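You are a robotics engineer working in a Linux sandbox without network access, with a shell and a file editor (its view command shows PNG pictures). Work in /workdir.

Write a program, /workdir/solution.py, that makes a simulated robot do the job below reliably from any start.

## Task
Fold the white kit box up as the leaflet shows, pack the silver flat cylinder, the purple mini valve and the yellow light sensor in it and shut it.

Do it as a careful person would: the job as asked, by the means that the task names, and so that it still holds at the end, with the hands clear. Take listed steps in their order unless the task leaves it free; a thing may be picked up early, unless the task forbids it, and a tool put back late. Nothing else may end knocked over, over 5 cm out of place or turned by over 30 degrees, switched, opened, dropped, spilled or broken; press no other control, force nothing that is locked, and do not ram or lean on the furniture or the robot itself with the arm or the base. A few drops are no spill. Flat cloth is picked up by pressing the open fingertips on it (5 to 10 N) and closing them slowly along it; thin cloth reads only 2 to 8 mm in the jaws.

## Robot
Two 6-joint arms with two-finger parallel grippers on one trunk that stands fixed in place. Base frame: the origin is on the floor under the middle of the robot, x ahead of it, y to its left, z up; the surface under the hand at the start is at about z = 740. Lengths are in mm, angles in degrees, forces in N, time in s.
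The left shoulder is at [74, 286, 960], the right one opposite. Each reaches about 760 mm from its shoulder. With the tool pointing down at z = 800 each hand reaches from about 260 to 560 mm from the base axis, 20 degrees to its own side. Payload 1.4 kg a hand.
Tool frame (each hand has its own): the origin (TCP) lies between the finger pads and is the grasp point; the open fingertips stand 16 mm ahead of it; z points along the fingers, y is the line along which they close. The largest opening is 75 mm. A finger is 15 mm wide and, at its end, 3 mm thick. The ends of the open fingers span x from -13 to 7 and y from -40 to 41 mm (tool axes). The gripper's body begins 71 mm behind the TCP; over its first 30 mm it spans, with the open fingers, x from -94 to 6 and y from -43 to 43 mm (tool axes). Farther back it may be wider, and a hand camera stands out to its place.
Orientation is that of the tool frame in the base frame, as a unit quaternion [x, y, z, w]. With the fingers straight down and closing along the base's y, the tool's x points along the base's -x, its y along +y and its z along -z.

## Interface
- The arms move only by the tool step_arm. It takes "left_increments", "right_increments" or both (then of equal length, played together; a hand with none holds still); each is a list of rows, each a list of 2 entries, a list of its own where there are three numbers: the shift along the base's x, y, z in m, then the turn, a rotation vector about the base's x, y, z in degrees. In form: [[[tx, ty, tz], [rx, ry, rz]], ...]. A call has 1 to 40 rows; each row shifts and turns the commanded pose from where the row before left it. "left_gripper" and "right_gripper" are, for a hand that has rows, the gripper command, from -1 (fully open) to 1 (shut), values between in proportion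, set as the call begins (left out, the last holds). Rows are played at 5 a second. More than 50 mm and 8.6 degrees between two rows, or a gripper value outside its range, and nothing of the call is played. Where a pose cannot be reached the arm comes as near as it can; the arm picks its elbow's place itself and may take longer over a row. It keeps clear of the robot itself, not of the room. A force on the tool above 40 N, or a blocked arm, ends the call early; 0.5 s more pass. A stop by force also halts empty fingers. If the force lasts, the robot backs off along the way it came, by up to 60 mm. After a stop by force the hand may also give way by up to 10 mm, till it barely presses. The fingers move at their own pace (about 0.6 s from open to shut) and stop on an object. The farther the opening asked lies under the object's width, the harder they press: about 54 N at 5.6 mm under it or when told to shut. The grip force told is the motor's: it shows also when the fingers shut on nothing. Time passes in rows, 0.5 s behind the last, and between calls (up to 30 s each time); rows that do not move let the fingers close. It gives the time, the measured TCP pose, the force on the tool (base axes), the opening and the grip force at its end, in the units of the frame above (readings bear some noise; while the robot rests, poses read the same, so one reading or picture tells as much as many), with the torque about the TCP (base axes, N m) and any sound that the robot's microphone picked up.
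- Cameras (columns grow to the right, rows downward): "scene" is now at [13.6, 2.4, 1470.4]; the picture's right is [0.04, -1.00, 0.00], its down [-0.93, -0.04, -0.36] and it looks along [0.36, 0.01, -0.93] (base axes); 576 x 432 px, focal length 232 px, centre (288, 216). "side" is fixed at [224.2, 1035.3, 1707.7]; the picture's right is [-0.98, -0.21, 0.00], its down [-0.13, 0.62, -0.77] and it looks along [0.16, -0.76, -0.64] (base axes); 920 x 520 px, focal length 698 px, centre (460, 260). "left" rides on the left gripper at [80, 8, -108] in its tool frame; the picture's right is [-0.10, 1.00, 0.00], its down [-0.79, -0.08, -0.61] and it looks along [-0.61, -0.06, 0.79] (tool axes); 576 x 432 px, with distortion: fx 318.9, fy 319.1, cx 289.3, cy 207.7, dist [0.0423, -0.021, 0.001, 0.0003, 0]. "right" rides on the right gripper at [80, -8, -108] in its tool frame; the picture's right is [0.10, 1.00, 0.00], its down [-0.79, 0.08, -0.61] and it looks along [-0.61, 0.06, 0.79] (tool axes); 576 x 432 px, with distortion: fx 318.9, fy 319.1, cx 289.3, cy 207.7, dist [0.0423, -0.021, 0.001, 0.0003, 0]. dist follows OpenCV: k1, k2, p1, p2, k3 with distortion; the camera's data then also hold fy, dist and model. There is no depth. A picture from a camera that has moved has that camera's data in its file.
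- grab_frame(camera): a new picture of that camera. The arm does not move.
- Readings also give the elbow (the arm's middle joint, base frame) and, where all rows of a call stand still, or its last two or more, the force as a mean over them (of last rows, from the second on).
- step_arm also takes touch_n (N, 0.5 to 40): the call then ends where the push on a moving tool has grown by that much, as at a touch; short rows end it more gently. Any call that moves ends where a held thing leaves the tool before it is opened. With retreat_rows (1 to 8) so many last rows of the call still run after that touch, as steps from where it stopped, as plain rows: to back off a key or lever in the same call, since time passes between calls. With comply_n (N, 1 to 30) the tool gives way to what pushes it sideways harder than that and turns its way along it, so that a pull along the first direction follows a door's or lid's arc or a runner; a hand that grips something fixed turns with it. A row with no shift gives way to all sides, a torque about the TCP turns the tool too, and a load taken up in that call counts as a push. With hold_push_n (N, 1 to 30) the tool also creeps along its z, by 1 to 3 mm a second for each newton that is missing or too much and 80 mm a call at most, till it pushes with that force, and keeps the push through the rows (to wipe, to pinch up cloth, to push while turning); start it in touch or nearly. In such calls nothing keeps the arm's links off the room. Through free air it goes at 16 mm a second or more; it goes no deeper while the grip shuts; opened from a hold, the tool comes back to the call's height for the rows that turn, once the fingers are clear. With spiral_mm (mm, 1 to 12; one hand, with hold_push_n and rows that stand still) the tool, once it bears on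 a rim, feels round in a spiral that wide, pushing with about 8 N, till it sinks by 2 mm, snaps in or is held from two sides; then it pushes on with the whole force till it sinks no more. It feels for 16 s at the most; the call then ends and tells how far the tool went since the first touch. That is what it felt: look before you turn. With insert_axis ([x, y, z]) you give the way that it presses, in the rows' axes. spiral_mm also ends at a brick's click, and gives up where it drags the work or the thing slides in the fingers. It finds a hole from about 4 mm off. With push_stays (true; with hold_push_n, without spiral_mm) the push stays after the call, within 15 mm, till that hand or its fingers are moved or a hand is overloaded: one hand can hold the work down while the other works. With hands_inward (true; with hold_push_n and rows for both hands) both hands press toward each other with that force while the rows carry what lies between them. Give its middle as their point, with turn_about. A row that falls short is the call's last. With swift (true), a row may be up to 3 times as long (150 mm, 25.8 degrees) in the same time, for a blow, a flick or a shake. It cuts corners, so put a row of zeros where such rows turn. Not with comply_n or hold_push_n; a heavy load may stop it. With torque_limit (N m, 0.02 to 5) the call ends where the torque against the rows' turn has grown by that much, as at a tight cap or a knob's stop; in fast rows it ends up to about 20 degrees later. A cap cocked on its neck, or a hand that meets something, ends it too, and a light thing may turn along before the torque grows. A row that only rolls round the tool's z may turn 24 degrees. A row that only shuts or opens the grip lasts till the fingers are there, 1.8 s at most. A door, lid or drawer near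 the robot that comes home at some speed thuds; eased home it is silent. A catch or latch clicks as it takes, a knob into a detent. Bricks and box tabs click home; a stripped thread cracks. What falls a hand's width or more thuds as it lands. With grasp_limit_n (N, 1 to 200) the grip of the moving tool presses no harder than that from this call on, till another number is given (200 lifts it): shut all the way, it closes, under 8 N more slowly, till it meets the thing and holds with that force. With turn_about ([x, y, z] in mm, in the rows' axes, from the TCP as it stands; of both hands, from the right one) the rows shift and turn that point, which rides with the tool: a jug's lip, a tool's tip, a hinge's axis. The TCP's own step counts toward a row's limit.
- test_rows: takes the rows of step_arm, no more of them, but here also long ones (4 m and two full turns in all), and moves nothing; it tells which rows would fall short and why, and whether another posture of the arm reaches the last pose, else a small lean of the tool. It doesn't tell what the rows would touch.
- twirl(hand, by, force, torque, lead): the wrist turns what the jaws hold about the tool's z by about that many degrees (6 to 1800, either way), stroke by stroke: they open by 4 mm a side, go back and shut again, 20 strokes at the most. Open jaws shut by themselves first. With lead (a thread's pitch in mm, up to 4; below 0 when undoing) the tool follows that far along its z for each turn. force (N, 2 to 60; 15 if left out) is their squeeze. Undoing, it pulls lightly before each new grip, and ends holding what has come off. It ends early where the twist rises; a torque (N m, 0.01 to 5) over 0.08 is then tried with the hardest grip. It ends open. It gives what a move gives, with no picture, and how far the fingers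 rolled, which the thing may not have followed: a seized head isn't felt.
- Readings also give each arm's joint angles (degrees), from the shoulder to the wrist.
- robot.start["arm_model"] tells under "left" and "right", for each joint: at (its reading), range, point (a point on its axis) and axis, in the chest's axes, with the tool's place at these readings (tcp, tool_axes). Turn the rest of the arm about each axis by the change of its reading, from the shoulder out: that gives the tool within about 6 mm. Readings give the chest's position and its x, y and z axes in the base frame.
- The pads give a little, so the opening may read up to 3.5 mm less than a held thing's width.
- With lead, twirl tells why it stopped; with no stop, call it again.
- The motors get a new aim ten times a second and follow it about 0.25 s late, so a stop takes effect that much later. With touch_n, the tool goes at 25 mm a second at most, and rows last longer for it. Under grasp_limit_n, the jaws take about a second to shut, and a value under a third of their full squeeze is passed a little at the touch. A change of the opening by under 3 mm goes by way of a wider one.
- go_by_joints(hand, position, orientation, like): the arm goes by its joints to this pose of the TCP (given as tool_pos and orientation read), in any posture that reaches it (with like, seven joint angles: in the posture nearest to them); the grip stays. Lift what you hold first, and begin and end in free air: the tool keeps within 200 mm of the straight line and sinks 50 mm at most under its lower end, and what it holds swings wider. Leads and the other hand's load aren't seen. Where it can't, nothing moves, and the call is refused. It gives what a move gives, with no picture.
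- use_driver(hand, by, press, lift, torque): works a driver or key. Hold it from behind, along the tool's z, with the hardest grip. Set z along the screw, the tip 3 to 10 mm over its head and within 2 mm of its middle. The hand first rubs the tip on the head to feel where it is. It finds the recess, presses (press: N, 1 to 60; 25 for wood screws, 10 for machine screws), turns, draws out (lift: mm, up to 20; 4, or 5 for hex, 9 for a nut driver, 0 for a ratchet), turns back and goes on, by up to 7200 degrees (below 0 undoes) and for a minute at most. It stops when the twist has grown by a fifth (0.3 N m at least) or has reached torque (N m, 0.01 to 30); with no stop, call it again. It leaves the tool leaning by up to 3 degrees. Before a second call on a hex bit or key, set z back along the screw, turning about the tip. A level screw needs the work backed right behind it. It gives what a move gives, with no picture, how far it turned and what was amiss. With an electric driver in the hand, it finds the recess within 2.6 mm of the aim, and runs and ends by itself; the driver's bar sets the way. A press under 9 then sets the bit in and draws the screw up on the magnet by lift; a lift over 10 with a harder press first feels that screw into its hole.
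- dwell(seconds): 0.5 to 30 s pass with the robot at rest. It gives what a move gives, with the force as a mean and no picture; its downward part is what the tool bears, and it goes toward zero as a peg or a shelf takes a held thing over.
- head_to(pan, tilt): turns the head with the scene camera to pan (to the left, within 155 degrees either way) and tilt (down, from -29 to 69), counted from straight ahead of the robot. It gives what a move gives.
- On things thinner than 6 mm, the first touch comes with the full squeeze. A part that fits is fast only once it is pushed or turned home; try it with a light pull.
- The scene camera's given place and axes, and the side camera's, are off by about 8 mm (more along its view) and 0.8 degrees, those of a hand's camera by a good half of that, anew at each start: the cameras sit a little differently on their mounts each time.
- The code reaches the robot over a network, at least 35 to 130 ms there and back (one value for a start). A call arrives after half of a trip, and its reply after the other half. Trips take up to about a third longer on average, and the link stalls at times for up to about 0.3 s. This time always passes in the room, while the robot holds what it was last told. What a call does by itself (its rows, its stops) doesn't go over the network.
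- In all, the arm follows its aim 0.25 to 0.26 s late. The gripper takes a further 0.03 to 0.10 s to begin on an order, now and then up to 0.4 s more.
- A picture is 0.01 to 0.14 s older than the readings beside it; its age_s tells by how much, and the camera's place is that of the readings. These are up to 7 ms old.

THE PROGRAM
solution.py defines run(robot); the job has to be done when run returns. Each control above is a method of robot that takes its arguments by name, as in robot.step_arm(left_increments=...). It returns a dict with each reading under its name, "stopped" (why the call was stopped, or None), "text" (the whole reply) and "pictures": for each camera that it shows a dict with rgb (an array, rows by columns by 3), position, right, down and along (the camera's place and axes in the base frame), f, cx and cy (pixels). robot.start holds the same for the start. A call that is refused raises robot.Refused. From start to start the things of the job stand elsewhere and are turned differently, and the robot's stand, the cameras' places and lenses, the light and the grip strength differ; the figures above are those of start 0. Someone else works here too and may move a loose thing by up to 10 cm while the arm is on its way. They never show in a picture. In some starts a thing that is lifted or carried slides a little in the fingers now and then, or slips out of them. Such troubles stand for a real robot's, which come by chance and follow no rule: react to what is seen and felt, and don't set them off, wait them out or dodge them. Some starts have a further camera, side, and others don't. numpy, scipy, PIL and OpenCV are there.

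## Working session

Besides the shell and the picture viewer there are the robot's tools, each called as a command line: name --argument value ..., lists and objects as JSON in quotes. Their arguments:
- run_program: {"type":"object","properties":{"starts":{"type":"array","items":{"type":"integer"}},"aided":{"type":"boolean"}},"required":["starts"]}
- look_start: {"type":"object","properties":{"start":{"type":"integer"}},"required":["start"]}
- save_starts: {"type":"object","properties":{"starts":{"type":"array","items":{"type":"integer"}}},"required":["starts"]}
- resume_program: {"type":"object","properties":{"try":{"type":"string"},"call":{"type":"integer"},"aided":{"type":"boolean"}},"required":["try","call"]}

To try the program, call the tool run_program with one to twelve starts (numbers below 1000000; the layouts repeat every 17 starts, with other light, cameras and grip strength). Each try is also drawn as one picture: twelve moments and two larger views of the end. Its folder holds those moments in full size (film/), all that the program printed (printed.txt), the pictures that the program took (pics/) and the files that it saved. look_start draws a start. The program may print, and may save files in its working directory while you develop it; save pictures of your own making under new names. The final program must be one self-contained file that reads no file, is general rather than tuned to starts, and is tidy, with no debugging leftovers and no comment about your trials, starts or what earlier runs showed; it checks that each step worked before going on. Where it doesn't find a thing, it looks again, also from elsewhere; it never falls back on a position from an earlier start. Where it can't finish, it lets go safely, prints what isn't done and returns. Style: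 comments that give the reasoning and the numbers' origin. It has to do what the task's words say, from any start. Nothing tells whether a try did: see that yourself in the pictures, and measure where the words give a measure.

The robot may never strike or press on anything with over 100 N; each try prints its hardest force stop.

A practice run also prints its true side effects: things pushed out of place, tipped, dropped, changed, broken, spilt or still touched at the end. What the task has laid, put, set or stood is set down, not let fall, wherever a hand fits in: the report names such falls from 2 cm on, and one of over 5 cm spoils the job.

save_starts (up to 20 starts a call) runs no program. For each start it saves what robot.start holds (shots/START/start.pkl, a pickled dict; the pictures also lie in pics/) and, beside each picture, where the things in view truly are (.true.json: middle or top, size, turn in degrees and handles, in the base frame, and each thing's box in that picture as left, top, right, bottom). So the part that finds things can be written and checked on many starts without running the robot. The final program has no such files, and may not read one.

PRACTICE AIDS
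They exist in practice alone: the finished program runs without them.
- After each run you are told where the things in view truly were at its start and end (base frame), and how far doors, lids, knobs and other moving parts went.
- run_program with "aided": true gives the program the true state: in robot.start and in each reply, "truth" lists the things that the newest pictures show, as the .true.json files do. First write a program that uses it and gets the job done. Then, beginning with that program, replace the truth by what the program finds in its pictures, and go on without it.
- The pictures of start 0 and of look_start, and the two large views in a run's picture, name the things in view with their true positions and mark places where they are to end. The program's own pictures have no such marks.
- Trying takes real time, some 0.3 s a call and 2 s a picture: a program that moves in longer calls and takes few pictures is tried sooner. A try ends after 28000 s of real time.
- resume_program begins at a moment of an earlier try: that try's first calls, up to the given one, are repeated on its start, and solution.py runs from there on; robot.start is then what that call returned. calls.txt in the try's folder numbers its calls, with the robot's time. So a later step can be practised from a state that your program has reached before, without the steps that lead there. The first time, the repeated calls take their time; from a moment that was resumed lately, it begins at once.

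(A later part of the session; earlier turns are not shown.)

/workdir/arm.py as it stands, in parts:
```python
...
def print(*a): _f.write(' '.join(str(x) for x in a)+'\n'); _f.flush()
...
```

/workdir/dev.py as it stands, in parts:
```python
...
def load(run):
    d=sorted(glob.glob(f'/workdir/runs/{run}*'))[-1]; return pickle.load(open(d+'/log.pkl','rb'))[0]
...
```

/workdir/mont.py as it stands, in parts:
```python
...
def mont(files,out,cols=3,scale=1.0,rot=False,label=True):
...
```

```bash
cd /workdir && cat dry.py meet.py crop.py dev.py mk lg; ls runs | tail -30; ls old; nproc; for s in 0 3 5 8; do echo == $s; cat runs/054_start$s/log.txt; done
```

```text
"""dry run of solution.py's main on a perfect robot: reach margins and clearances per call"""
import sys,base64,io
src=open('/workdir/solution.py').read().replace("_f=open('log.txt','w')","_f=open('/tmp/drylog.txt','w')"); exec(src); exec(open('/workdir/meet.py').read()); CAP=np.load('/workdir/v/caps.npy')
import builtins; say=builtins.print
def cloud(gap):
    P=[];K=[]
    for z in np.arange(16,-70,-3.):
        x0=np.interp(-z,[-16,1,22,39,49,54],[-5,-20,-40,-60,-80,-105]); t=np.interp(-z,[-16,0,20,38,54],[3,8,15,22,30])
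        for s in(1,-1):
            for x in np.linspace(x0,6.5,max(3,int((6.5-x0)/4))):
                for y in(0,t): P.append((x,s*(gap/2+y),z)); K.append('tip' if z>-6 else 'finger')
    for x in np.linspace(-94,6,26):
        for y in np.linspace(-43,43,22):
            for z in(-71,-101): P.append((x,y,z)); K.append('body')
    for z in np.arange(-101,-190,-6):
        for a in np.arange(0,6.3,.3): P.append((-44+32*np.cos(a),32*np.sin(a),z)); K.append('motor')
    for x in np.arange(-10,70,4): P.append((x,0,-120)); K.append('camera')
    for d in np.array(np.meshgrid(*[np.linspace(-16,16,5)]*3)).reshape(3,-1).T: P.append(d+[86,0,-114]); K.append('camera')
    return np.array(P,float),np.array(K)
from scipy.spatial import cKDTree
def hits(P,K,box):
    R,p=box.frames(); out=set()
    for i,(n,o) in enumerate(HULLS):
        X=(P-p[i])@R[i]; m=(abs(X[:,2])<3.5)&((X[:,:2]@n.T-o).max(1)<2)&(K!='tip')
        out|={f'{k}/{NAMES[i]}' for k in K[m]}
    return out
class Fake:
    def __init__(s,b): s.b=b; s.gap={h:a.gap for h,a in b.arm.items()}; s.pose={h:a.cmd for h,a in b.arm.items()}; s.reset(); s.t=0
    def reset(s): s.m=dict(joint=99,arms=999,hands=999,plate=999,table=999,far=0); s.hit=set()
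    def reply(s):
        r=dict(stopped=None,text='',truth=[],time=s.t)
        for h,a in s.b.arm.items():
            q=a.qdes; p,R,_=fk(h,q); r.update({h+'_tool_pos':p,h+'_orientation':Rot.from_matrix(R).as_quat(),h+'_joint angles':np.insert(q,2,0),h+'_finger_gap':s.gap[h],h+'_ft_force':np.zeros(3),h+'_grasp_force':0})
        return r
    def dwell(s,seconds): s.t+=seconds; return s.reply()
    def head_to(s,**k): return s.reply()
    def step_arm(s,**k):
        for h in SIDE:
            if h+'_gripper' in k: s.gap[h]=(1-k[h+'_gripper'])*37.5
        n=len(k.get('left_increments') or k['right_increments']); s.t+=n*.2+.7
        for i in range(n):
            for h in SIDE:
                if h+'_increments' in k: d,w=k[h+'_increments'][i]; s.pose[h]=(s.pose[h][0]+np.array(d)*1000,RV(w)@s.pose[h][1])
            s.m['joint']=min(s.m['joint'],*[margin(h,*s.pose[h]) for h in SIDE])
            if s.m['joint']>-99: s.m['arms']=min(s.m['arms'],gaps(*[links(h,ik(h,*s.pose[h])) for h in SIDE],CAP).min())
            for h in SIDE:
                P=cloud(s.gap[h])[0]@s.pose[h][1].T+s.pose[h][0] if i in(0,n//2,n-1) else None
                if P is not None: s.m['plate']=min(s.m['plate'],np.hypot(np.maximum(P[:,0]-160,0),np.maximum(abs(P[:,2]-841)-25,0)).min())
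        W={}
        for h,a in s.b.arm.items():
            P,K=cloud(s.gap[h]); p,R=a.tool(a.qdes,a.force); P=P@R.T+p; W[h]=P
            s.m['table']=min(s.m['table'],P[K!='tip',2].min()-740); s.m['far']=max(s.m['far'],(P[:,0]-(P[:,2]-740)*.5).max()); s.hit|={h[0]+':'+x for x in hits(P,K,s.b.box)}
        s.m['hands']=min(s.m['hands'],cKDTree(W['left']).query(W['right'])[0].min())
        return s.reply()
d=pickle.loads(base64.b64decode(RESUME)); b=Rig.__new__(Rig); b.__dict__=d; b.log=[]; b.moves=[]
for h in SIDE: a=Arm.__new__(Arm); a.__dict__=d['arm'][h]; b.arm[h]=a
x=Box(0,0,0); x.__dict__=d['box']; b.box=x
if len(sys.argv)>1: b.box=Box(*map(float,sys.argv[1:4])).but(**b.box.angle)
F=b.r=Fake(b); b.last=F.reply(); b.dry=True
Rig.look=Rig.pic=Rig.mark=Rig.settle=lambda *a,**k:None
def rep(b,h,t=''):
    if F.m['joint']!=99: say(f'{t:12s}',' '.join(f'{k} {v:3.0f}'+('!' if v<dict(joint=4,arms=15,hands=8,plate=12,table=6,far=0)[k] else ' ') for k,v in F.m.items()),*sorted(F.hit))
    F.reset(); return rel(b,h)
def state(b): return ""
def ang(b): return {}
def sync(b,*n): pass
try: main(b)
except AssertionError as e: say('END',e)
say('time',round(F.t))
def links(h,q):
    s=SIDE[h]; R=np.eye(3); p=np.array([60.,300*s,960]); F=[]
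    for a,ang,off in (([0,0,-s],q[0],[20,0,0]),([0,1,0],q[1],[0,0,264]),([0,1,0],q[2]-90,[245,0,60]),([0,1,0],q[3],[74,0,0]),([0,0,s],q[4]-90,[0,0,0]),([-s,0,0],q[5],[166.3,0,-44])):
        R=R@RV(np.array(a)*ang); F.append(np.c_[R,p]); p=p+R@off
    return np.array(F)
LINK=np.array([1,2,2,3,3,4,5,5,5,5]); CAPN='upper elbow fore wrist housing roll body camera finger+ finger-'.split()
CAP0=np.array([[0,0,0,0,0,264,45],[0,0,0,40,0,60,50],[40,0,60,245,0,60,35],[0,0,0,74,0,0,30],[74,0,0,74,0,60,32],[0,0,0,60,0,0,30],[80,-20,0,80,20,0,35],[70,0,-40,58,0,-124,15],[95,30,0,175,36,-42,8],[95,-30,0,175,-36,-42,8]],float)
def segdist(a,b,c,d):
    u,v,w=b-a,d-c,a-c; dot=lambda x,y:(x*y).sum(-1)
    A,B,C,D,E=dot(u,u)+1e-9,dot(u,v),dot(v,v)+1e-9,dot(u,w),dot(v,w)
    s=np.clip((B*E-C*D)/(A*C-B*B+1e-9),0,1); t=np.clip((B*s+E)/C,0,1); s=np.clip((B*t-D)/A,0,1)
    return np.linalg.norm(w+s[...,None]*u-t[...,None]*v,axis=-1)
def gaps(Fl,Fr,C):
    def ends(F,s):
        F=F[...,LINK,:,:]; M=np.array([1,1,1])
        return [np.einsum('...kij,kj->...ki',F[...,:3],C[:,i:i+3]*M)+F[...,3] for i in(0,3)]
    a,b=ends(Fl,1); c,d=ends(Fr,-1)
    return segdist(a[...,:,None,:],b[...,:,None,:],c[...,None,:,:],d[...,None,:,:])-C[:,6][:,None]-C[:,6][None]
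"""crop.py [first [count]]: side pictures cropped round the box, hand pictures turned upright"""
from dev import *
d=sorted(glob.glob('runs/*'))[-1]; L=pickle.load(open(d+'/log.pkl','rb'))[0]
cams=sys.argv[1].split(',') if len(sys.argv)>1 else ['side']; L=[e for e in L if e['cam'] in cams]
a=int(sys.argv[2]) if len(sys.argv)>2 else 0; n=int(sys.argv[3]) if len(sys.argv)>3 else 6; ims=[]
for e in L[a:][:n]:
    v,b=view(e); im=v.rgb[...,::-1]
    if e['cam'] in('side','scene'):
        x=v.project(b.p+[0,0,40]); k=3.2 if e['cam']=='side' else 4; im=cv2.warpAffine(im.copy(),np.float32([[k,0,320-k*x[0]],[0,k,240-k*x[1]]]),(640,480),flags=cv2.INTER_CUBIC)
    else: im=cv2.resize(im[::-1,::-1],(640,480))
    cv2.putText(im,f"{e['n']} {e['cam']} {e['tag']}",(4,16),0,.6,(0,0,255),1); ims.append(im)
print(len(L)); mont(ims,'v/a.png',min(3,len(ims)))
exec(open('/workdir/kin.py').read()); exec(open('/workdir/vis.py').read()); RESUME=None
_s=open('/workdir/arm.py').read(); exec(_s[:_s.index("_f=open")])
import glob,sys
from mont import mont
def load(run):
    d=sorted(glob.glob(f'/workdir/runs/{run}*'))[-1]; return pickle.load(open(d+'/log.pkl','rb'))[0]
def view(e):
    v=View(e['reply']['pictures'][e['cam']]); v.p,v.R,v.pivot=e['pose']; b=Box(0,0,0); b.__dict__=dict(e['box']); return v,b
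def truth(e): return {TRUE[t['name'][14:]]:t['now'] for t in e['reply']['truth'] if 'now' in t}
#!/bin/bash
# mk [run_number checkpoint_name]: build solution.py for an experiment
cd /workdir
( cat kin.py vis.py
if [ -n "$1" ]; then echo "RESUME='$(base64 -w0 runs/$1*/ck_$2.pkl)'"; grep "CHECKPOINT $2 " runs/$1*/log.txt >&2; ls -d runs/$1* >&2; else echo "RESUME=None"; fi
cat arm.py common.py steps.py e.py ) > solution.py; python3 -m py_compile solution.py
#!/bin/bash
# lg [run]: the log, with the box state shown only where it changed
python3 - "$@" <<'P'
import sys,glob,re
d=sorted(glob.glob('/workdir/runs/'+(sys.argv[1] if len(sys.argv)>1 else '')+'*'))[-1]
t=re.sub(r'\[ +','[',re.sub(' +',' ',open(d+'/log.txt').read().replace('.0,',',').replace('.0]',']')))
old={}; box=None
for l in t.split('\n'):
    m=re.match(r'(.*) (box .*?\] \S+)(.*)',l)
    if m:
        new=dict(re.findall(r'(\S+)=(\S+)',m[3])); ch=[f'{k}={v}' for k,v in new.items() if old.get(k)!=v]; old.update(new)
        l=re.sub(r'(-?\d+)\.\d*',lambda x:str(round(float(x[0]))),m[1]).replace(' ]',']').replace(' load ',' F')+(' '+m[2] if m[2]!=box else '')+' '+' '.join(ch); box=m[2]
    print(l)
P
036_start9
037_start9
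038_start9
039_start9
040_start9
041_start9
042_start9
043_start9
044_start9
045_start9
046_start9
047_start9
048_start9
049_start9
050_start9
051_start9
052_start9
053_start9
054_start0
054_start1
054_start11
054_start12
054_start14
054_start15
054_start3
054_start4
054_start5
054_start6
054_start7
054_start8
arm1.py
bot.py
e1.py
ident.py
lib0.py
steps_053.py
2
== 0
silver flat cylinder 13 67.0 0
END AssertionError(('unreachable', 'left', array([524.2, 406. , 898.5]), None))
== 3
silver flat cylinder 1 350.0 30
END AssertionError(('unreachable', 'left', array([656. , 312.4, 873.3]), None))
== 5
silver flat cylinder -5 -35.0 0
purple mini valve -16 -62.0 15
END AssertionError(('unreachable', 'right', array([ 566. , -443.3,  876.2]), None))
== 8
silver flat cylinder 28 355.0 0
purple mini valve 1 3.0 20
END AssertionError(('unreachable', 'right', array([ 607.7, -292.3,  896.4]), None))
```

```bash
cd /workdir && cat > t.py <<'E'
from dev import *
ims=[]
for s in [0,1,3,4,5,6,7,8,11,12,14,15]:
    L=pickle.load(open(f'runs/054_start{s}/log.pkl','rb'))[0]
    im=L[0]['reply']['pictures']['scene']['rgb'][...,::-1].copy(); cv2.putText(im,str(s),(4,20),0,.7,(0,0,255),2); ims.append(im)
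mont(ims[:6],'v/a.png',3); mont(ims[6:],'v/b.png',3)
E
python3 t.py; cat mont.py
```

```text
import sys,cv2,numpy as np
def mont(files,out,cols=3,scale=1.0,rot=False,label=True):
    ims=[]
    for f in files:
        im=cv2.imread(f) if isinstance(f,str) else f
        if rot and isinstance(f,str) and ('left' in f or 'right' in f): im=im[::-1,::-1].copy()
        if scale!=1: im=cv2.resize(im,None,fx=scale,fy=scale,interpolation=cv2.INTER_CUBIC if scale>1 else cv2.INTER_AREA)
        if label and isinstance(f,str): cv2.putText(im,f.split('/')[-1][:-4],(4,14),0,0.5,(0,0,255),1)
        ims.append(im)
    h=max(i.shape[0] for i in ims); w=max(i.shape[1] for i in ims)
    rows=(len(ims)+cols-1)//cols
    M=np.zeros((rows*h,cols*w,3),np.uint8)
    for k,i in enumerate(ims): M[k//cols*h:k//cols*h+i.shape[0],k%cols*w:k%cols*w+i.shape[1]]=i
    cv2.imwrite(out,M)
if __name__=='__main__':
    mont(sys.argv[4:],sys.argv[1],int(sys.argv[2]),float(sys.argv[3]),rot=True)
```

View /workdir/v/a.png

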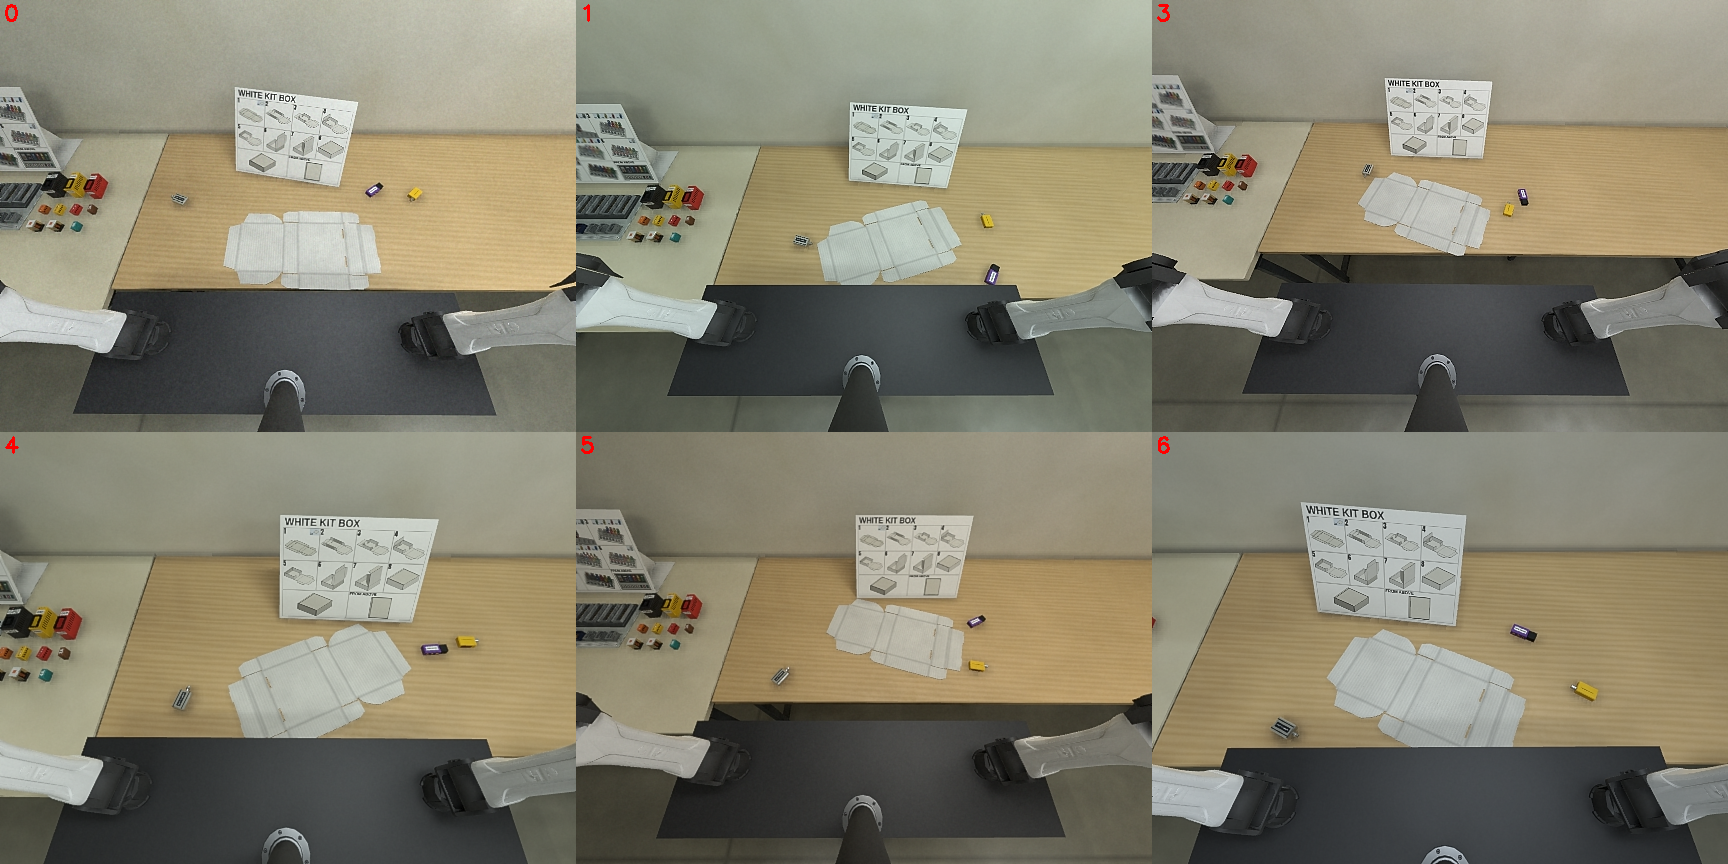

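View /workdir/v/b.png

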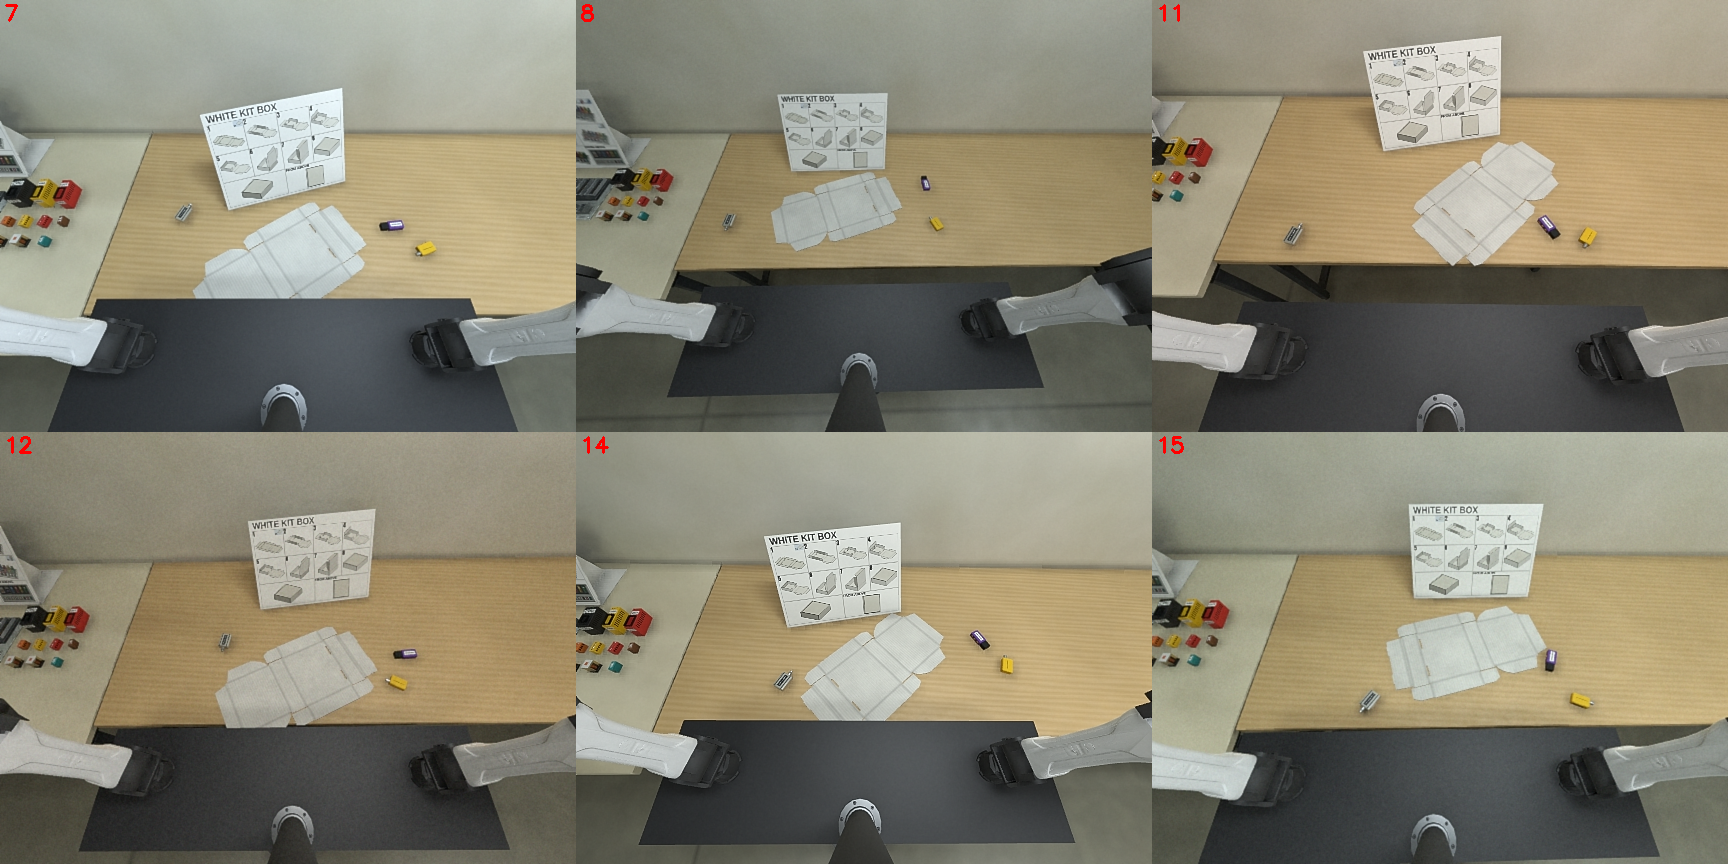

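```bash
cd /workdir && cat > t.py <<'E'
from dev import *
far=[];near=[]
for s in [0,1,3,4,5,6,7,8,11,12,14,15]:
    L=pickle.load(open(f'runs/054_start{s}/log.pkl','rb'))[0]
    for e in L[1:]:
        if e['cam']=='side': continue
        im=e['reply']['pictures'][e['cam']]['rgb'][::-1,::-1,::-1].copy(); cv2.putText(im,f"{s} {e['tag']}",(4,24),0,.9,(0,0,255),2); (far if 'far' in e['tag'] else near).append(im)
print(len(far),len(near))
mont(far[:30],'v/a.png',6,.55); mont(near[:12],'v/b.png',4,.8)
L=pickle.load(open(f'runs/054_start1/log.pkl','rb'))[0]
for t in L[0]['reply']['truth']: print(t)
E
python3 t.py | cut -c1-420
```

```text
30 30
{'name': 'white kit box', 'centre': [361.0, -165.0, 741.0], 'size': [183.0, 163.0, 3.0], 'yaw': 17.0, 'tilt': 0, 'foot_top_z': [740.0, 743.0]}
{'name': 'silver flat cylinder', 'centre': [340.0, 213.0, 749.0], 'size': [68.0, 36.0, 19.0], 'yaw': -105.0, 'tilt': 0, 'foot_top_z': [740.0, 759.0]}
{'name': 'white kit box inside', 'top': [361.0, -163.0, 743.0], 'size': [156.0, 126.0], 'yaw': 17.0}
{'name': 'purple mini valve', 'centre': [221.0, -440.0, 749.0], 'size': [72.0, 28.0, 18.0], 'yaw': -33.0, 'tilt': 0, 'foot_top_z': [740.0, 758.0]}
{'name': 'yellow light sensor', 'centre': [432.0, -480.0, 749.0], 'size': [63.0, 32.0, 18.0], 'yaw': 3.0, 'tilt': 0, 'foot_top_z': [740.0, 758.0]}
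{'name': 'white kit box left front ear', 'centre': [282.0, -301.0, 741.0], 'handles': [[298.0, -320.0, 741.0]], 'moves': 'turns', 'axis': [-0.96, -0.29, 0.0], 'pivot': [273.0, -273.0, 741.0], 'now': -0.0, 'shut_open': [90.0, 0.0]}
```

View /workdir/v/a.png

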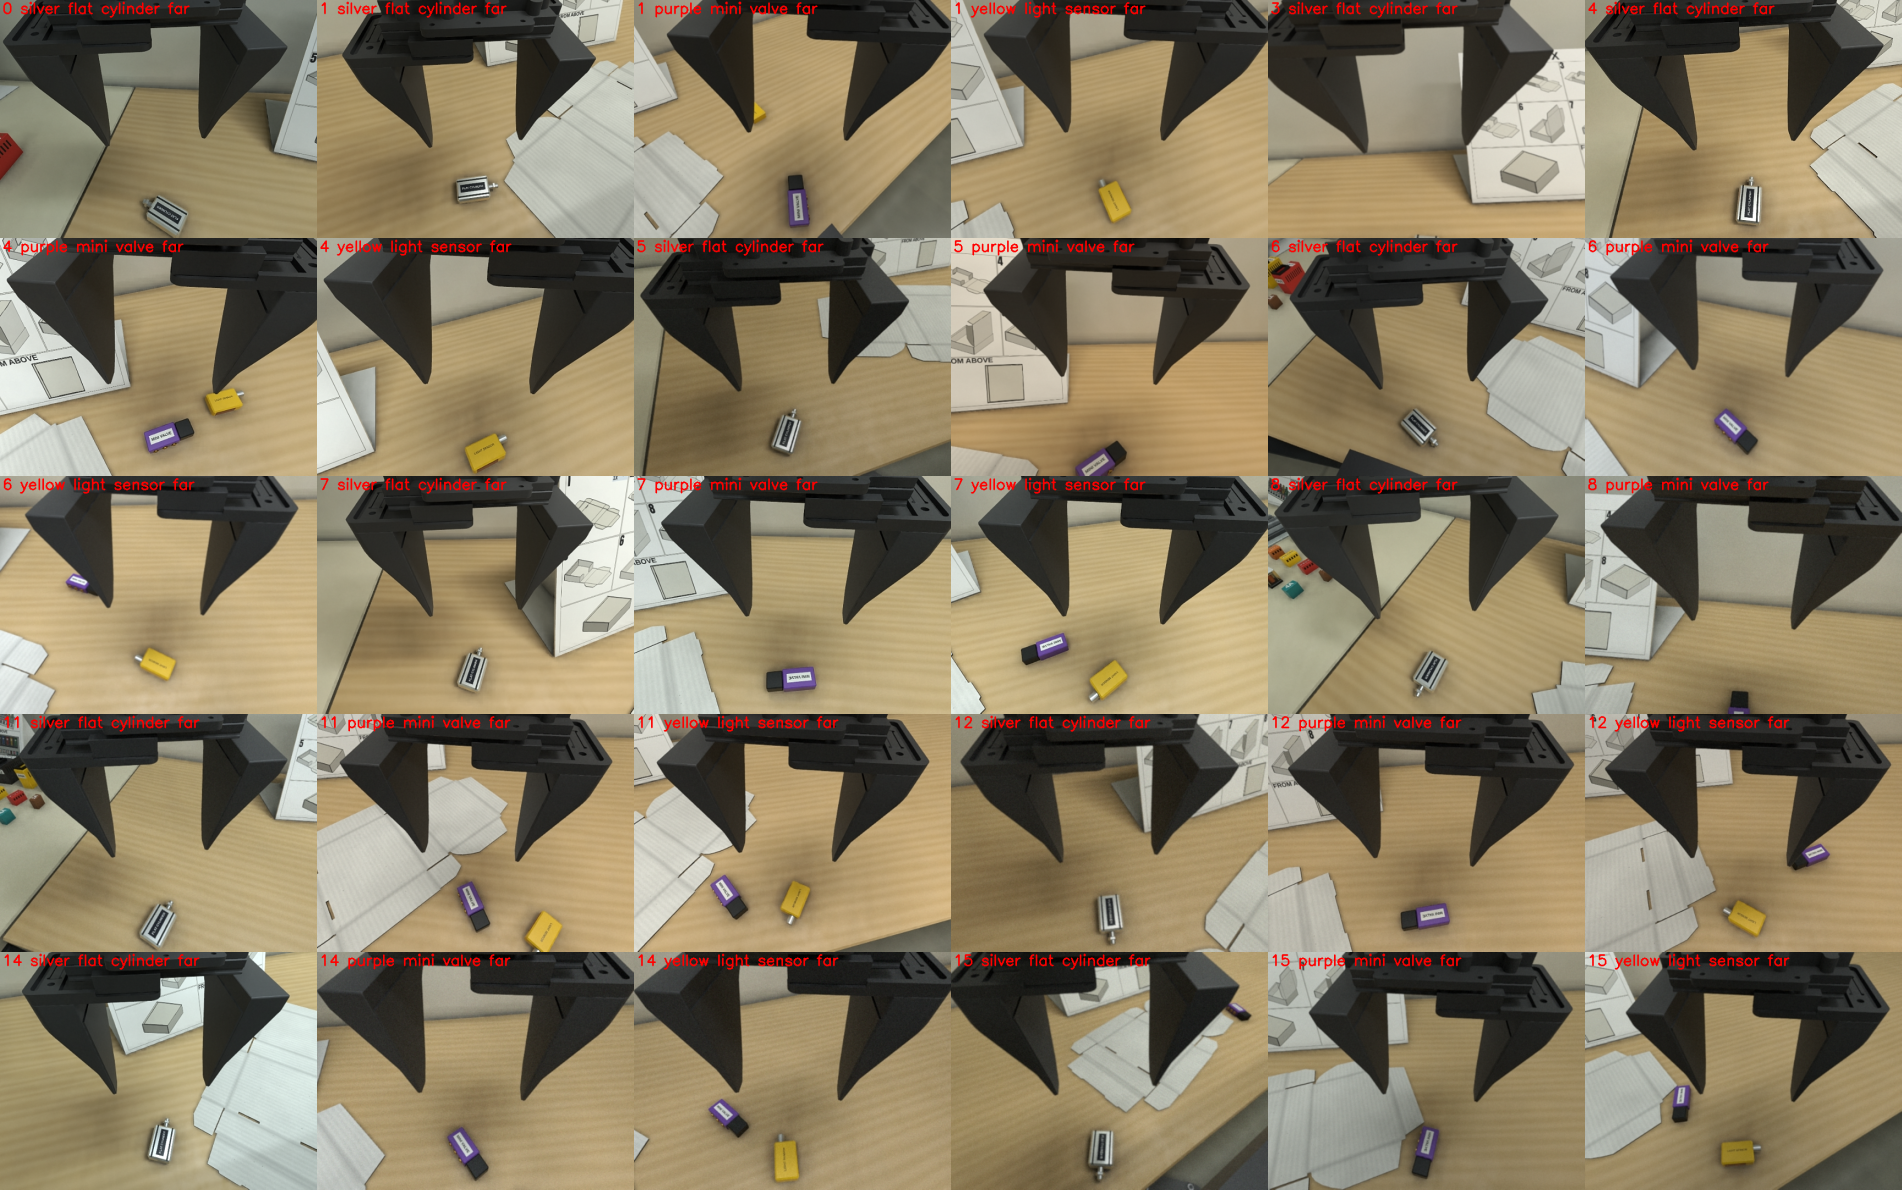

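View /workdir/v/b.png

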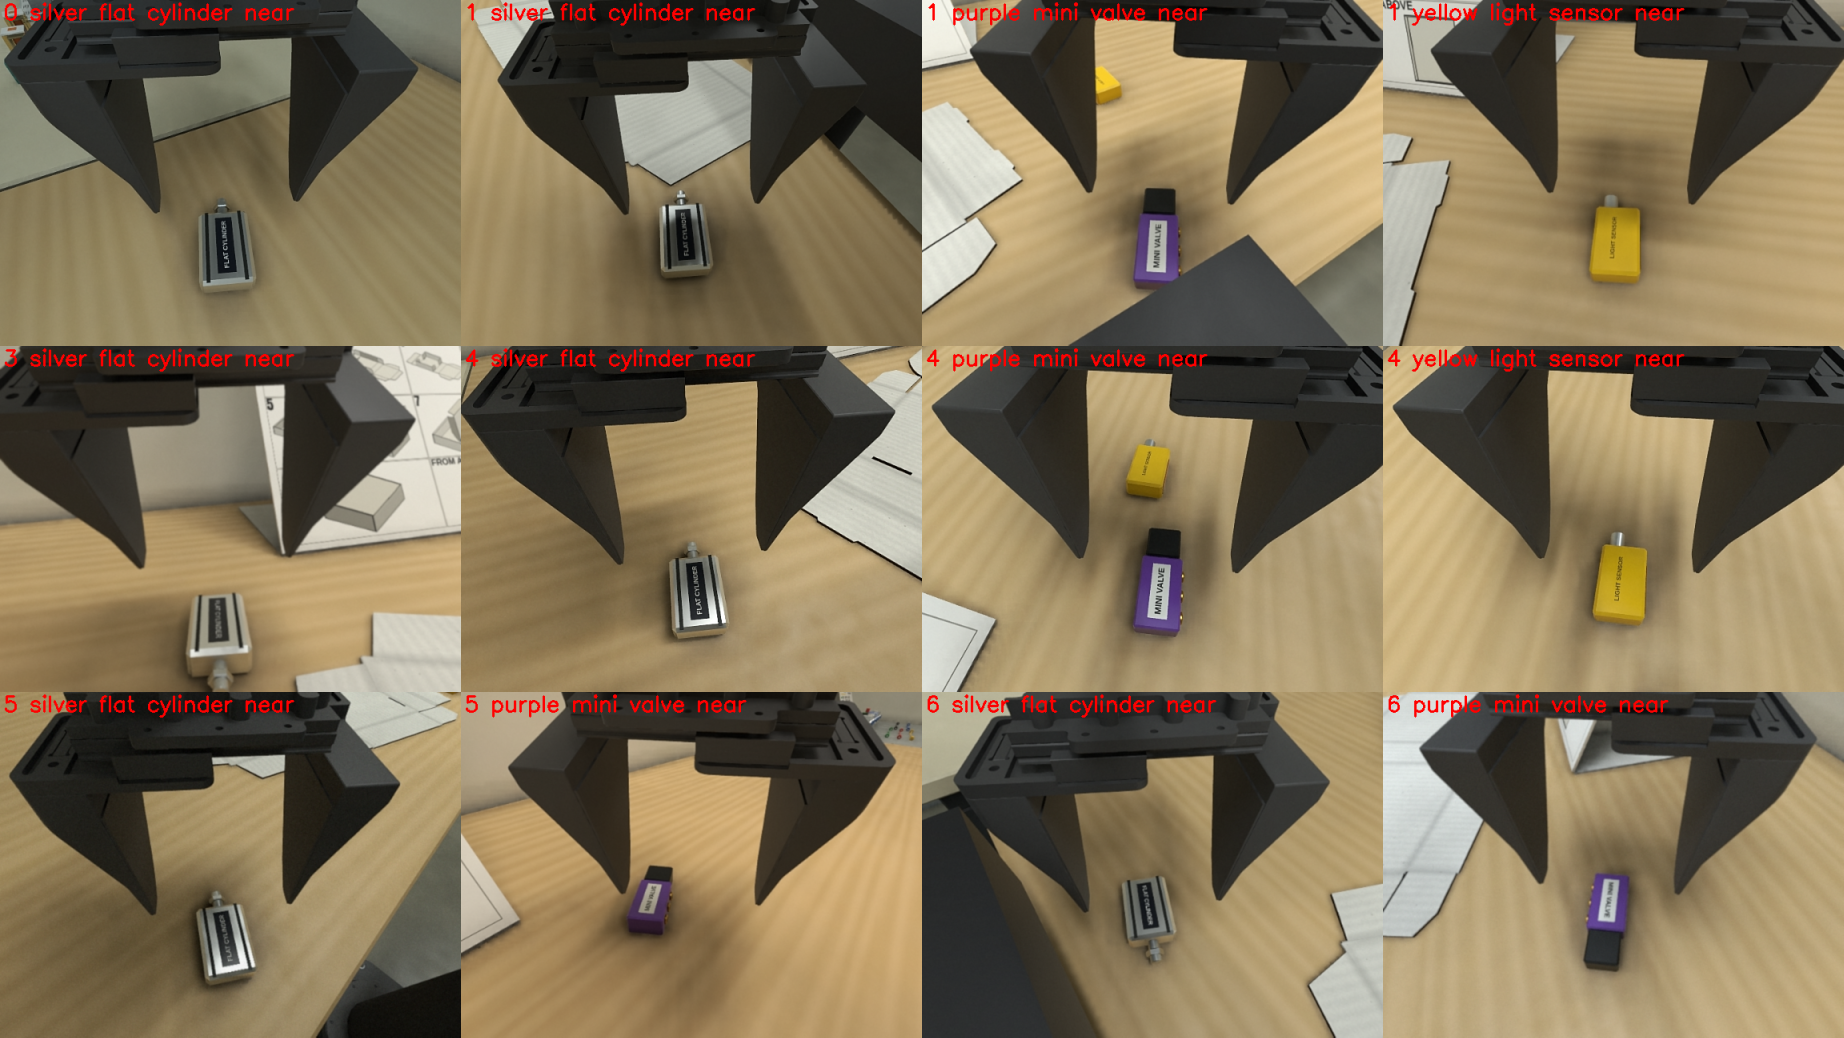

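```bash
cd /workdir && ls runs/042_start9 | grep -v ck_; cat e_ears.py; for r in 034 035 041 042; do echo "== $r"; ./lg $r | cut -c1-150 | head -75; done
```

```text
calls.txt
film
film.png
log.pkl
log.txt
printed.txt
solution.py
def main(b):
    b.pic('side'); rise(b,'right',95); b.swing('right',*at(b,[-60,-170,120],tool(30,10))[:2]); rise(b,'left',80)
    hold(b,'left',-30,105,RX(-25)@DOWN,15)
    for s in(-1,1): fold_ear(b,'right',s)
    rise(b,'left',100); b.swing('left',*at(b,[0,200,130],tool(-30,10))[:2]); b.pic('side')
    hold(b,'right',-30,-108,RX(25)@DOWN,15)
    for s in(1,-1): fold_ear(b,'left',s)
    rise(b,'right',100); b.swing('right',*at(b,[0,-190,130],RX(30)@DOWN)[:2]); b.pic('side')
    hold(b,'left',0,62,tool(-90,34))
    lift_front(b); raise_front(b); b.pic('side'); roll_front(b); b.pic('side'); b.pic('right')
== 034
110 over [-145 -48 20] F[0 0 -1] box [371, -81, 741] 3.0 bear+=-13 bear-=1 side+=79 side-=38 wing-=1
111 a50 [-114 -40 33] F[4 0 -2] side-=58
114 insist [-116 -47 28] F[3 -2 -2] side-=56
115 a60 [-107 -48 32] F[4 1 -1] side-=67
117 insist [-111 -42 32] F[1 1 5] side-=63
118 a70 [-100 -42 37] F[4 0 0] side-=77
120 insist [-104 -45 36] F[2 -1 -1] side-=71
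121 a80 [-95 -46 39] F[3 0 1] side-=82
122 insist [-96 -45 38] F[2 0 2] bear+=-12 side-=81
123 a90 [-90 -45 39] F[4 0 -1] side-=88
123 insist [-90 -45 39] F[4 0 -1] 
124 a110 [-77 -45 37] F[3 0 -2] fear+=-12 side-=109
124 insist [-77 -45 37] F[3 0 -2] 
125 a130 [-65 -45 31] F[2 0 -3] side-=129
125 insist [-65 -45 31] F[2 0 -3] 
126 in [-59 -44 26] F[8 2 -19] bear-=-11 fear-=-11 side-=141
127 held 1 [-58 -44 25] F[7 1 -15] bear-=-18 fear-=-18 side-=143
128 back [-112 -46 39] F[1 1 -7] bear-=-4 fear-=-4 side-=78
129 in [-59 -44 25] F[6 1 -11] box [372, -81, 741] 3.0 bear-=-14 fear-=-14 side-=142
130 held 10 [-58 -44 25] F[7 1 -16] bear-=-20 fear-=-20 side-=143
131 back [-111 -46 40] F[1 1 -8] bear-=-7 fear-=-7 side-=85
132 in [-58 -44 25] F[6 0 -10] box [372, -82, 741] 3.0 bear-=-17 fear-=-17 side-=142
133 held 20 [-56 -44 24] F[5 0 -9] bear-=-24 fear-=-24 side-=145
134 back [-111 -48 39] F[1 1 -7] bear-=-10 fear-=-10 side-=86
135 in [-58 -45 24] F[5 0 -9] bear-=-20 fear-=-20 side-=143
136 held 30 [-56 -45 23] F[5 0 -8] box [373, -82, 741] 3.0 bear-=-25 fear-=-25 side-=145
137 back [-110 -47 40] F[1 1 -9] bear-=-11 fear-=-11 side-=86
140 over [114 -48 46] F[0 1 -4] side+=70
141 a80 [74 -47 45] F[-1 1 -4] side+=119
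144 insist [104 -40 43] F[0 -1 -1] side+=84
145 a90 [75 -44 34] F[-2 0 1] side+=127
147 insist [91 -42 38] F[0 0 1] side+=104
148 a110 [69 -44 30] F[-3 -1 0] side+=138
151 insist [82 -43 39] F[-1 0 2] side+=116
152 a130 [68 -44 28] F[-3 0 -2] bear+=-14 fear+=-14 side+=140
152 insist [68 -44 28] F[-3 0 -2] 
153 in [64 -45 26] F[-5 0 -9] bear+=-24 fear+=-24 side+=145
154 held 1 [64 -44 26] F[-5 0 -10] bear+=-28 fear+=-28 side+=147
155 back [109 -44 38] F[0 0 1] bear+=-12 fear+=-12 side+=84
156 in [64 -48 26] F[-5 1 -8] bear+=-24 fear+=-24 side+=145
157 held 10 [64 -48 25] F[-6 1 -9] bear+=-29 fear+=-29 side+=147
158 back [110 -45 40] F[0 0 0] bear+=-12 fear+=-12 side+=87
159 in [64 -49 26] F[-5 1 -9] bear+=-25 fear+=-25 side+=145
160 held 20 [63 -49 25] F[-5 1 -10] bear+=-32 fear+=-32 side+=148
161 back [110 -45 38] F[0 0 1] bear+=-15 fear+=-15 side+=88
162 in [63 -48 26] F[-5 1 -9] box [373, -83, 741] 3.0 bear+=-26 fear+=-26 side+=146
163 held 30 [62 -48 25] F[-5 1 -8] box [372, -83, 741] 3.0 bear+=-36 fear+=-36 side+=148
164 back [111 -46 39] F[-1 0 1] bear+=-18 fear+=-18 side+=89

== 035
49 held [-115 10 3] F[0 0 -22] box [367, -79, 741] 2.0 
51 right look 239 294 d [0.7 0.5 0.8] [0.1 0. 0.3] 
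52 over [151 -21 23] F[0 0 -1] box [368, -79, 741] 2.0 
53 down [147 -23 1] F[0 0 -4] 
54 push [139 -22 2] F[-6 0 -2] 
55 a5 [139 -23 18] F[-6 0 1] box [367, -79, 748] 2.0 back=1 side-=4
56 top [88 -24 146] F[-6 1 -2] box [348, -80, 797] 2.0 back=11 front=2 side+=6 side-=37 wing-=4
58 off [117 -130 107] F[0 0 2] box [367, -80, 751] 2.0 bear-=1 side+=1 side-=6 wing-=2
62 held [115 7 5] F[0 0 -21] box [367, -80, 742] 2.0 side-=12
64 right look 245 284 d [-0.8 -0.9 -0.5] [-0.1 0.1 -0.3] 
68 over [-149 -19 24] F[0 0 -2] box [367, -80, 741] 2.0 
69 down [-153 -25 0] F[0 0 -1] 
70 push [-136 -22 2] F[6 0 0] 
71 a5 [-132 -22 21] F[5 0 3] box [368, -80, 745] 2.0 side+=2 side-=27
72 top [-72 -24 144] F[4 0 -2] box [385, -80, 795] 2.0 front=1 side+=35 side-=34
74 off [-119 -130 111] F[0 0 2] box [368, -80, 749] 2.0 bear+=1 side+=5 side-=16 wing+=2
79 held [-17 46 2] F[-1 0 -25] box [368, -80, 741] 2.0 side+=11 wing-=1
81 right look 241 336 d [1.1 -1. 1.4] [-0.1 0.2 0.3] {'side+': 11}
82 over [150 -46 22] F[0 0 -1] 
84 push [138 -46 2] F[-6 0 1] 
85 a45 [127 -47 24] F[-5 1 2] side+=40
86 a90 [92 -47 42] F[-4 1 0] side+=91
87 a145 [62 -47 28] F[-4 1 -6] bear+=-9 fear+=-9 side+=140
88 held [59 -47 25] F[-5 0 -7] box [368, -81, 741] 2.0 bear+=-26 fear+=-26 side+=145
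89 back [108 -45 44] F[0 0 0] bear+=-12 fear+=-12 side+=87
92 right look 181 303 d [-0.1 0.2 -0.5] [0. 0.2 -0.4] {'side-': 16}
94 over [-148 -45 23] F[0 1 -4] 
96 push [-137 -46 3] F[6 0 2] side-=13
97 a45 [-123 -47 27] F[3 0 6] side-=47
98 a90 [-92 -47 40] F[4 0 2] side-=90
99 a145 [-60 -47 26] F[6 1 -12] bear-=-13 fear+=-11 fear-=-13 side-=142
100 held [-58 -47 23] F[5 0 -8] box [369, -81, 741] 2.0 bear-=-29 fear-=-29 side-=147
101 back [-105 -46 46] F[1 0 -4] bear-=-13 fear-=-14 side-=88
105 right look 119 303 d [1.1 -1.8 -0.5] [-0.1 -0.1 -0.1] {'fear-': -12, 'side-': 89}
106 beside [-126 -114 30] F[0 1 -2] 
107 e90 [-82 -106 27] F[3 4 -4] box [369, -81, 742] 2.0 fear-=13 front=-3 inner=1 side-=107
108 peak [-93 -64 28] F[1 3 -2] box [369, -81, 741] 2.0 fear-=12 side-=98
109 back [-84 -98 34] F[2 -2 -4] box [369, -82, 742] 2.0 side-=101
112 right look 122 338 d [2. -1.3 -0.1] [0. -0. 0.7] {'fear+': -12, 'side+': 88}
113 beside [122 -110 33] F[0 0 0] box [370, -82, 741] 2.0 side-=88
114 e90 [83 -98 39] F[-3 3 -1] box [370, -82, 742] 2.0 fear+=12 front=-1 side+=103
115 peak [89 -87 41] F[0 7 -5] box [370, -82, 741] 2.0 fear+=7 side+=96
116 back [81 -100 39] F[-2 -1 -1] fear+=6 side+=106
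123 held [-4 -66 6] F[0 1 -19] fear+=1 side+=87
125 left look 107 242 d [-0.8 2.3 0.7] [-0.1 0.1 0.2] {'bear+': -12, 'side+': 87}
126 beside [123 107 34] F[0 -1 -1] wing+=1
127 e90 [81 92 36] F[-2 -2 0] box [370, -82, 742] 2.0 back=-3 bear+=13 lid=2 side+=110
128 peak [90 51 38] F[-1 -1 0] box [370, -82, 741] 2.0 bear+=1 side+=100
129 back [80 94 39] F[-2 2 0] box [369, -82, 742] 3.0 bear+=3 side+=112
132 left look 66 255 d [2.4 1.7 -0.7] [-0.1 0.1 -0.2] {'bear-': -12, 'side-': 90}
133 beside [-124 108 30] F[0 0 1] box [369, -81, 741] 3.0 side+=87
134 e90 [-85 99 27] F[3 -2 -2] box [369, -81, 743] 3.0 back=-4 bear-=11 lid=3 side-=113
135 peak [-93 60 27] F[2 -2 -2] box [369, -81, 741] 3.0 bear-=2 side-=106
136 back [-77 95 35] F[2 1 0] box [370, -81, 741] 2.0 side-=122
143 held [-2 65 3] F[0 0 -26] bear+=2 side-=88
145 right look 115 316 d [-2.9 -2.3 -0.9] [-0.1 -0. -0.5] 
148 over [-8 -196 22] F[0 0 0] 
149 down [-8 -196 2] F[0 1 -5] 
150 push [-9 -183 3] F[0 8 -2] 
151 w10 [-9 -181 18] F[0 8 1] front=2 inner=7 top=8
152 w45 [-13 -135 78] F[0 1 -2] front=1 top=-1
154 off [-10 -196 34] F[0 0 0] 
155 under [-12 -182 10] F[0 1 -2] 
156 w60 [-11 -109 87] F[0 -1 3] 
157 w90 [-11 -63 92] F[0 0 0] 
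158 t90 [-13 -46 44] F[0 0 -1] 
159 held [-12 -46 44] F[-1 1 -6] 
160 back [-12 -141 69] F[0 1 -4] 
164 behind [-12 -128 82] F[0 0 1] 
165 w90 [-12 -45 70] F[0 0 -1] box [370, -82, 741] 2.0 bear+=1
166 level [-13 -50 38] F[0 0 0] 
167 g46 46 [-6 -65 30] F[0 0 1] 
168 g36 36 [-8 -67 17] F[0 0 1] 
169 g22 22 [-9 -67 13] F[0 0 2] 
170 g0 0 [-9 -67 12] F[0 0 0] 
== 041
203 over [-41 -78 59] F[0 0 1] box [369, -82, 741] 2.0 bear+=74 bear-=86 fear+=90 fear-=90 front=90 inner=108 side-=90 top=70 wing-=1
204 press [-43 -79 53] F[0 0 -10] box [369, -82, 742] 2.0 
205 press [-43 -79 53] F[0 0 -24] inner=107
206 up [-40 -79 99] F[0 0 2] inner=108
208 over [45 -78 59] F[0 0 0] side+=89
209 press [43 -78 53] F[1 -1 -11] inner=107
210 press [44 -79 53] F[0 0 -22] top=71
211 up [45 -80 98] F[0 0 0] top=70
END AssertionError(('unreachable', 'left', array([380.1, -113.6, 829.6]), None))

== 042
198 up [-11 -80 23] F[0 0 0] box [369, -82, 741] 2.0 bear+=74 bear-=86 fear+=90 fear-=90 front=90 inner=108 side+=89 side-=90 top=70
199 pinch 10 [-11 -80 23] F[1 0 3] box [369, -82, 742] 2.0 inner=109 top=69
 note ['heard: click, click']
200 down 10 [-11 -80 19] F[0 0 -17] box [369, -82, 741] 2.0 inner=98 top=82
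202 open [-10 -80 19] F[0 0 5] 
204 up [-11 -81 23] F[1 0 2] 
205 pinch 9 [-11 -80 23] F[1 0 2] inner=99
206 down 9 [-15 -81 19] F[0 0 -30] 
208 open [-11 -80 25] F[0 1 -2] box [370, -82, 741] 2.0 inner=98 top=81
209 up [-15 -82 99] F[0 0 0] 
```

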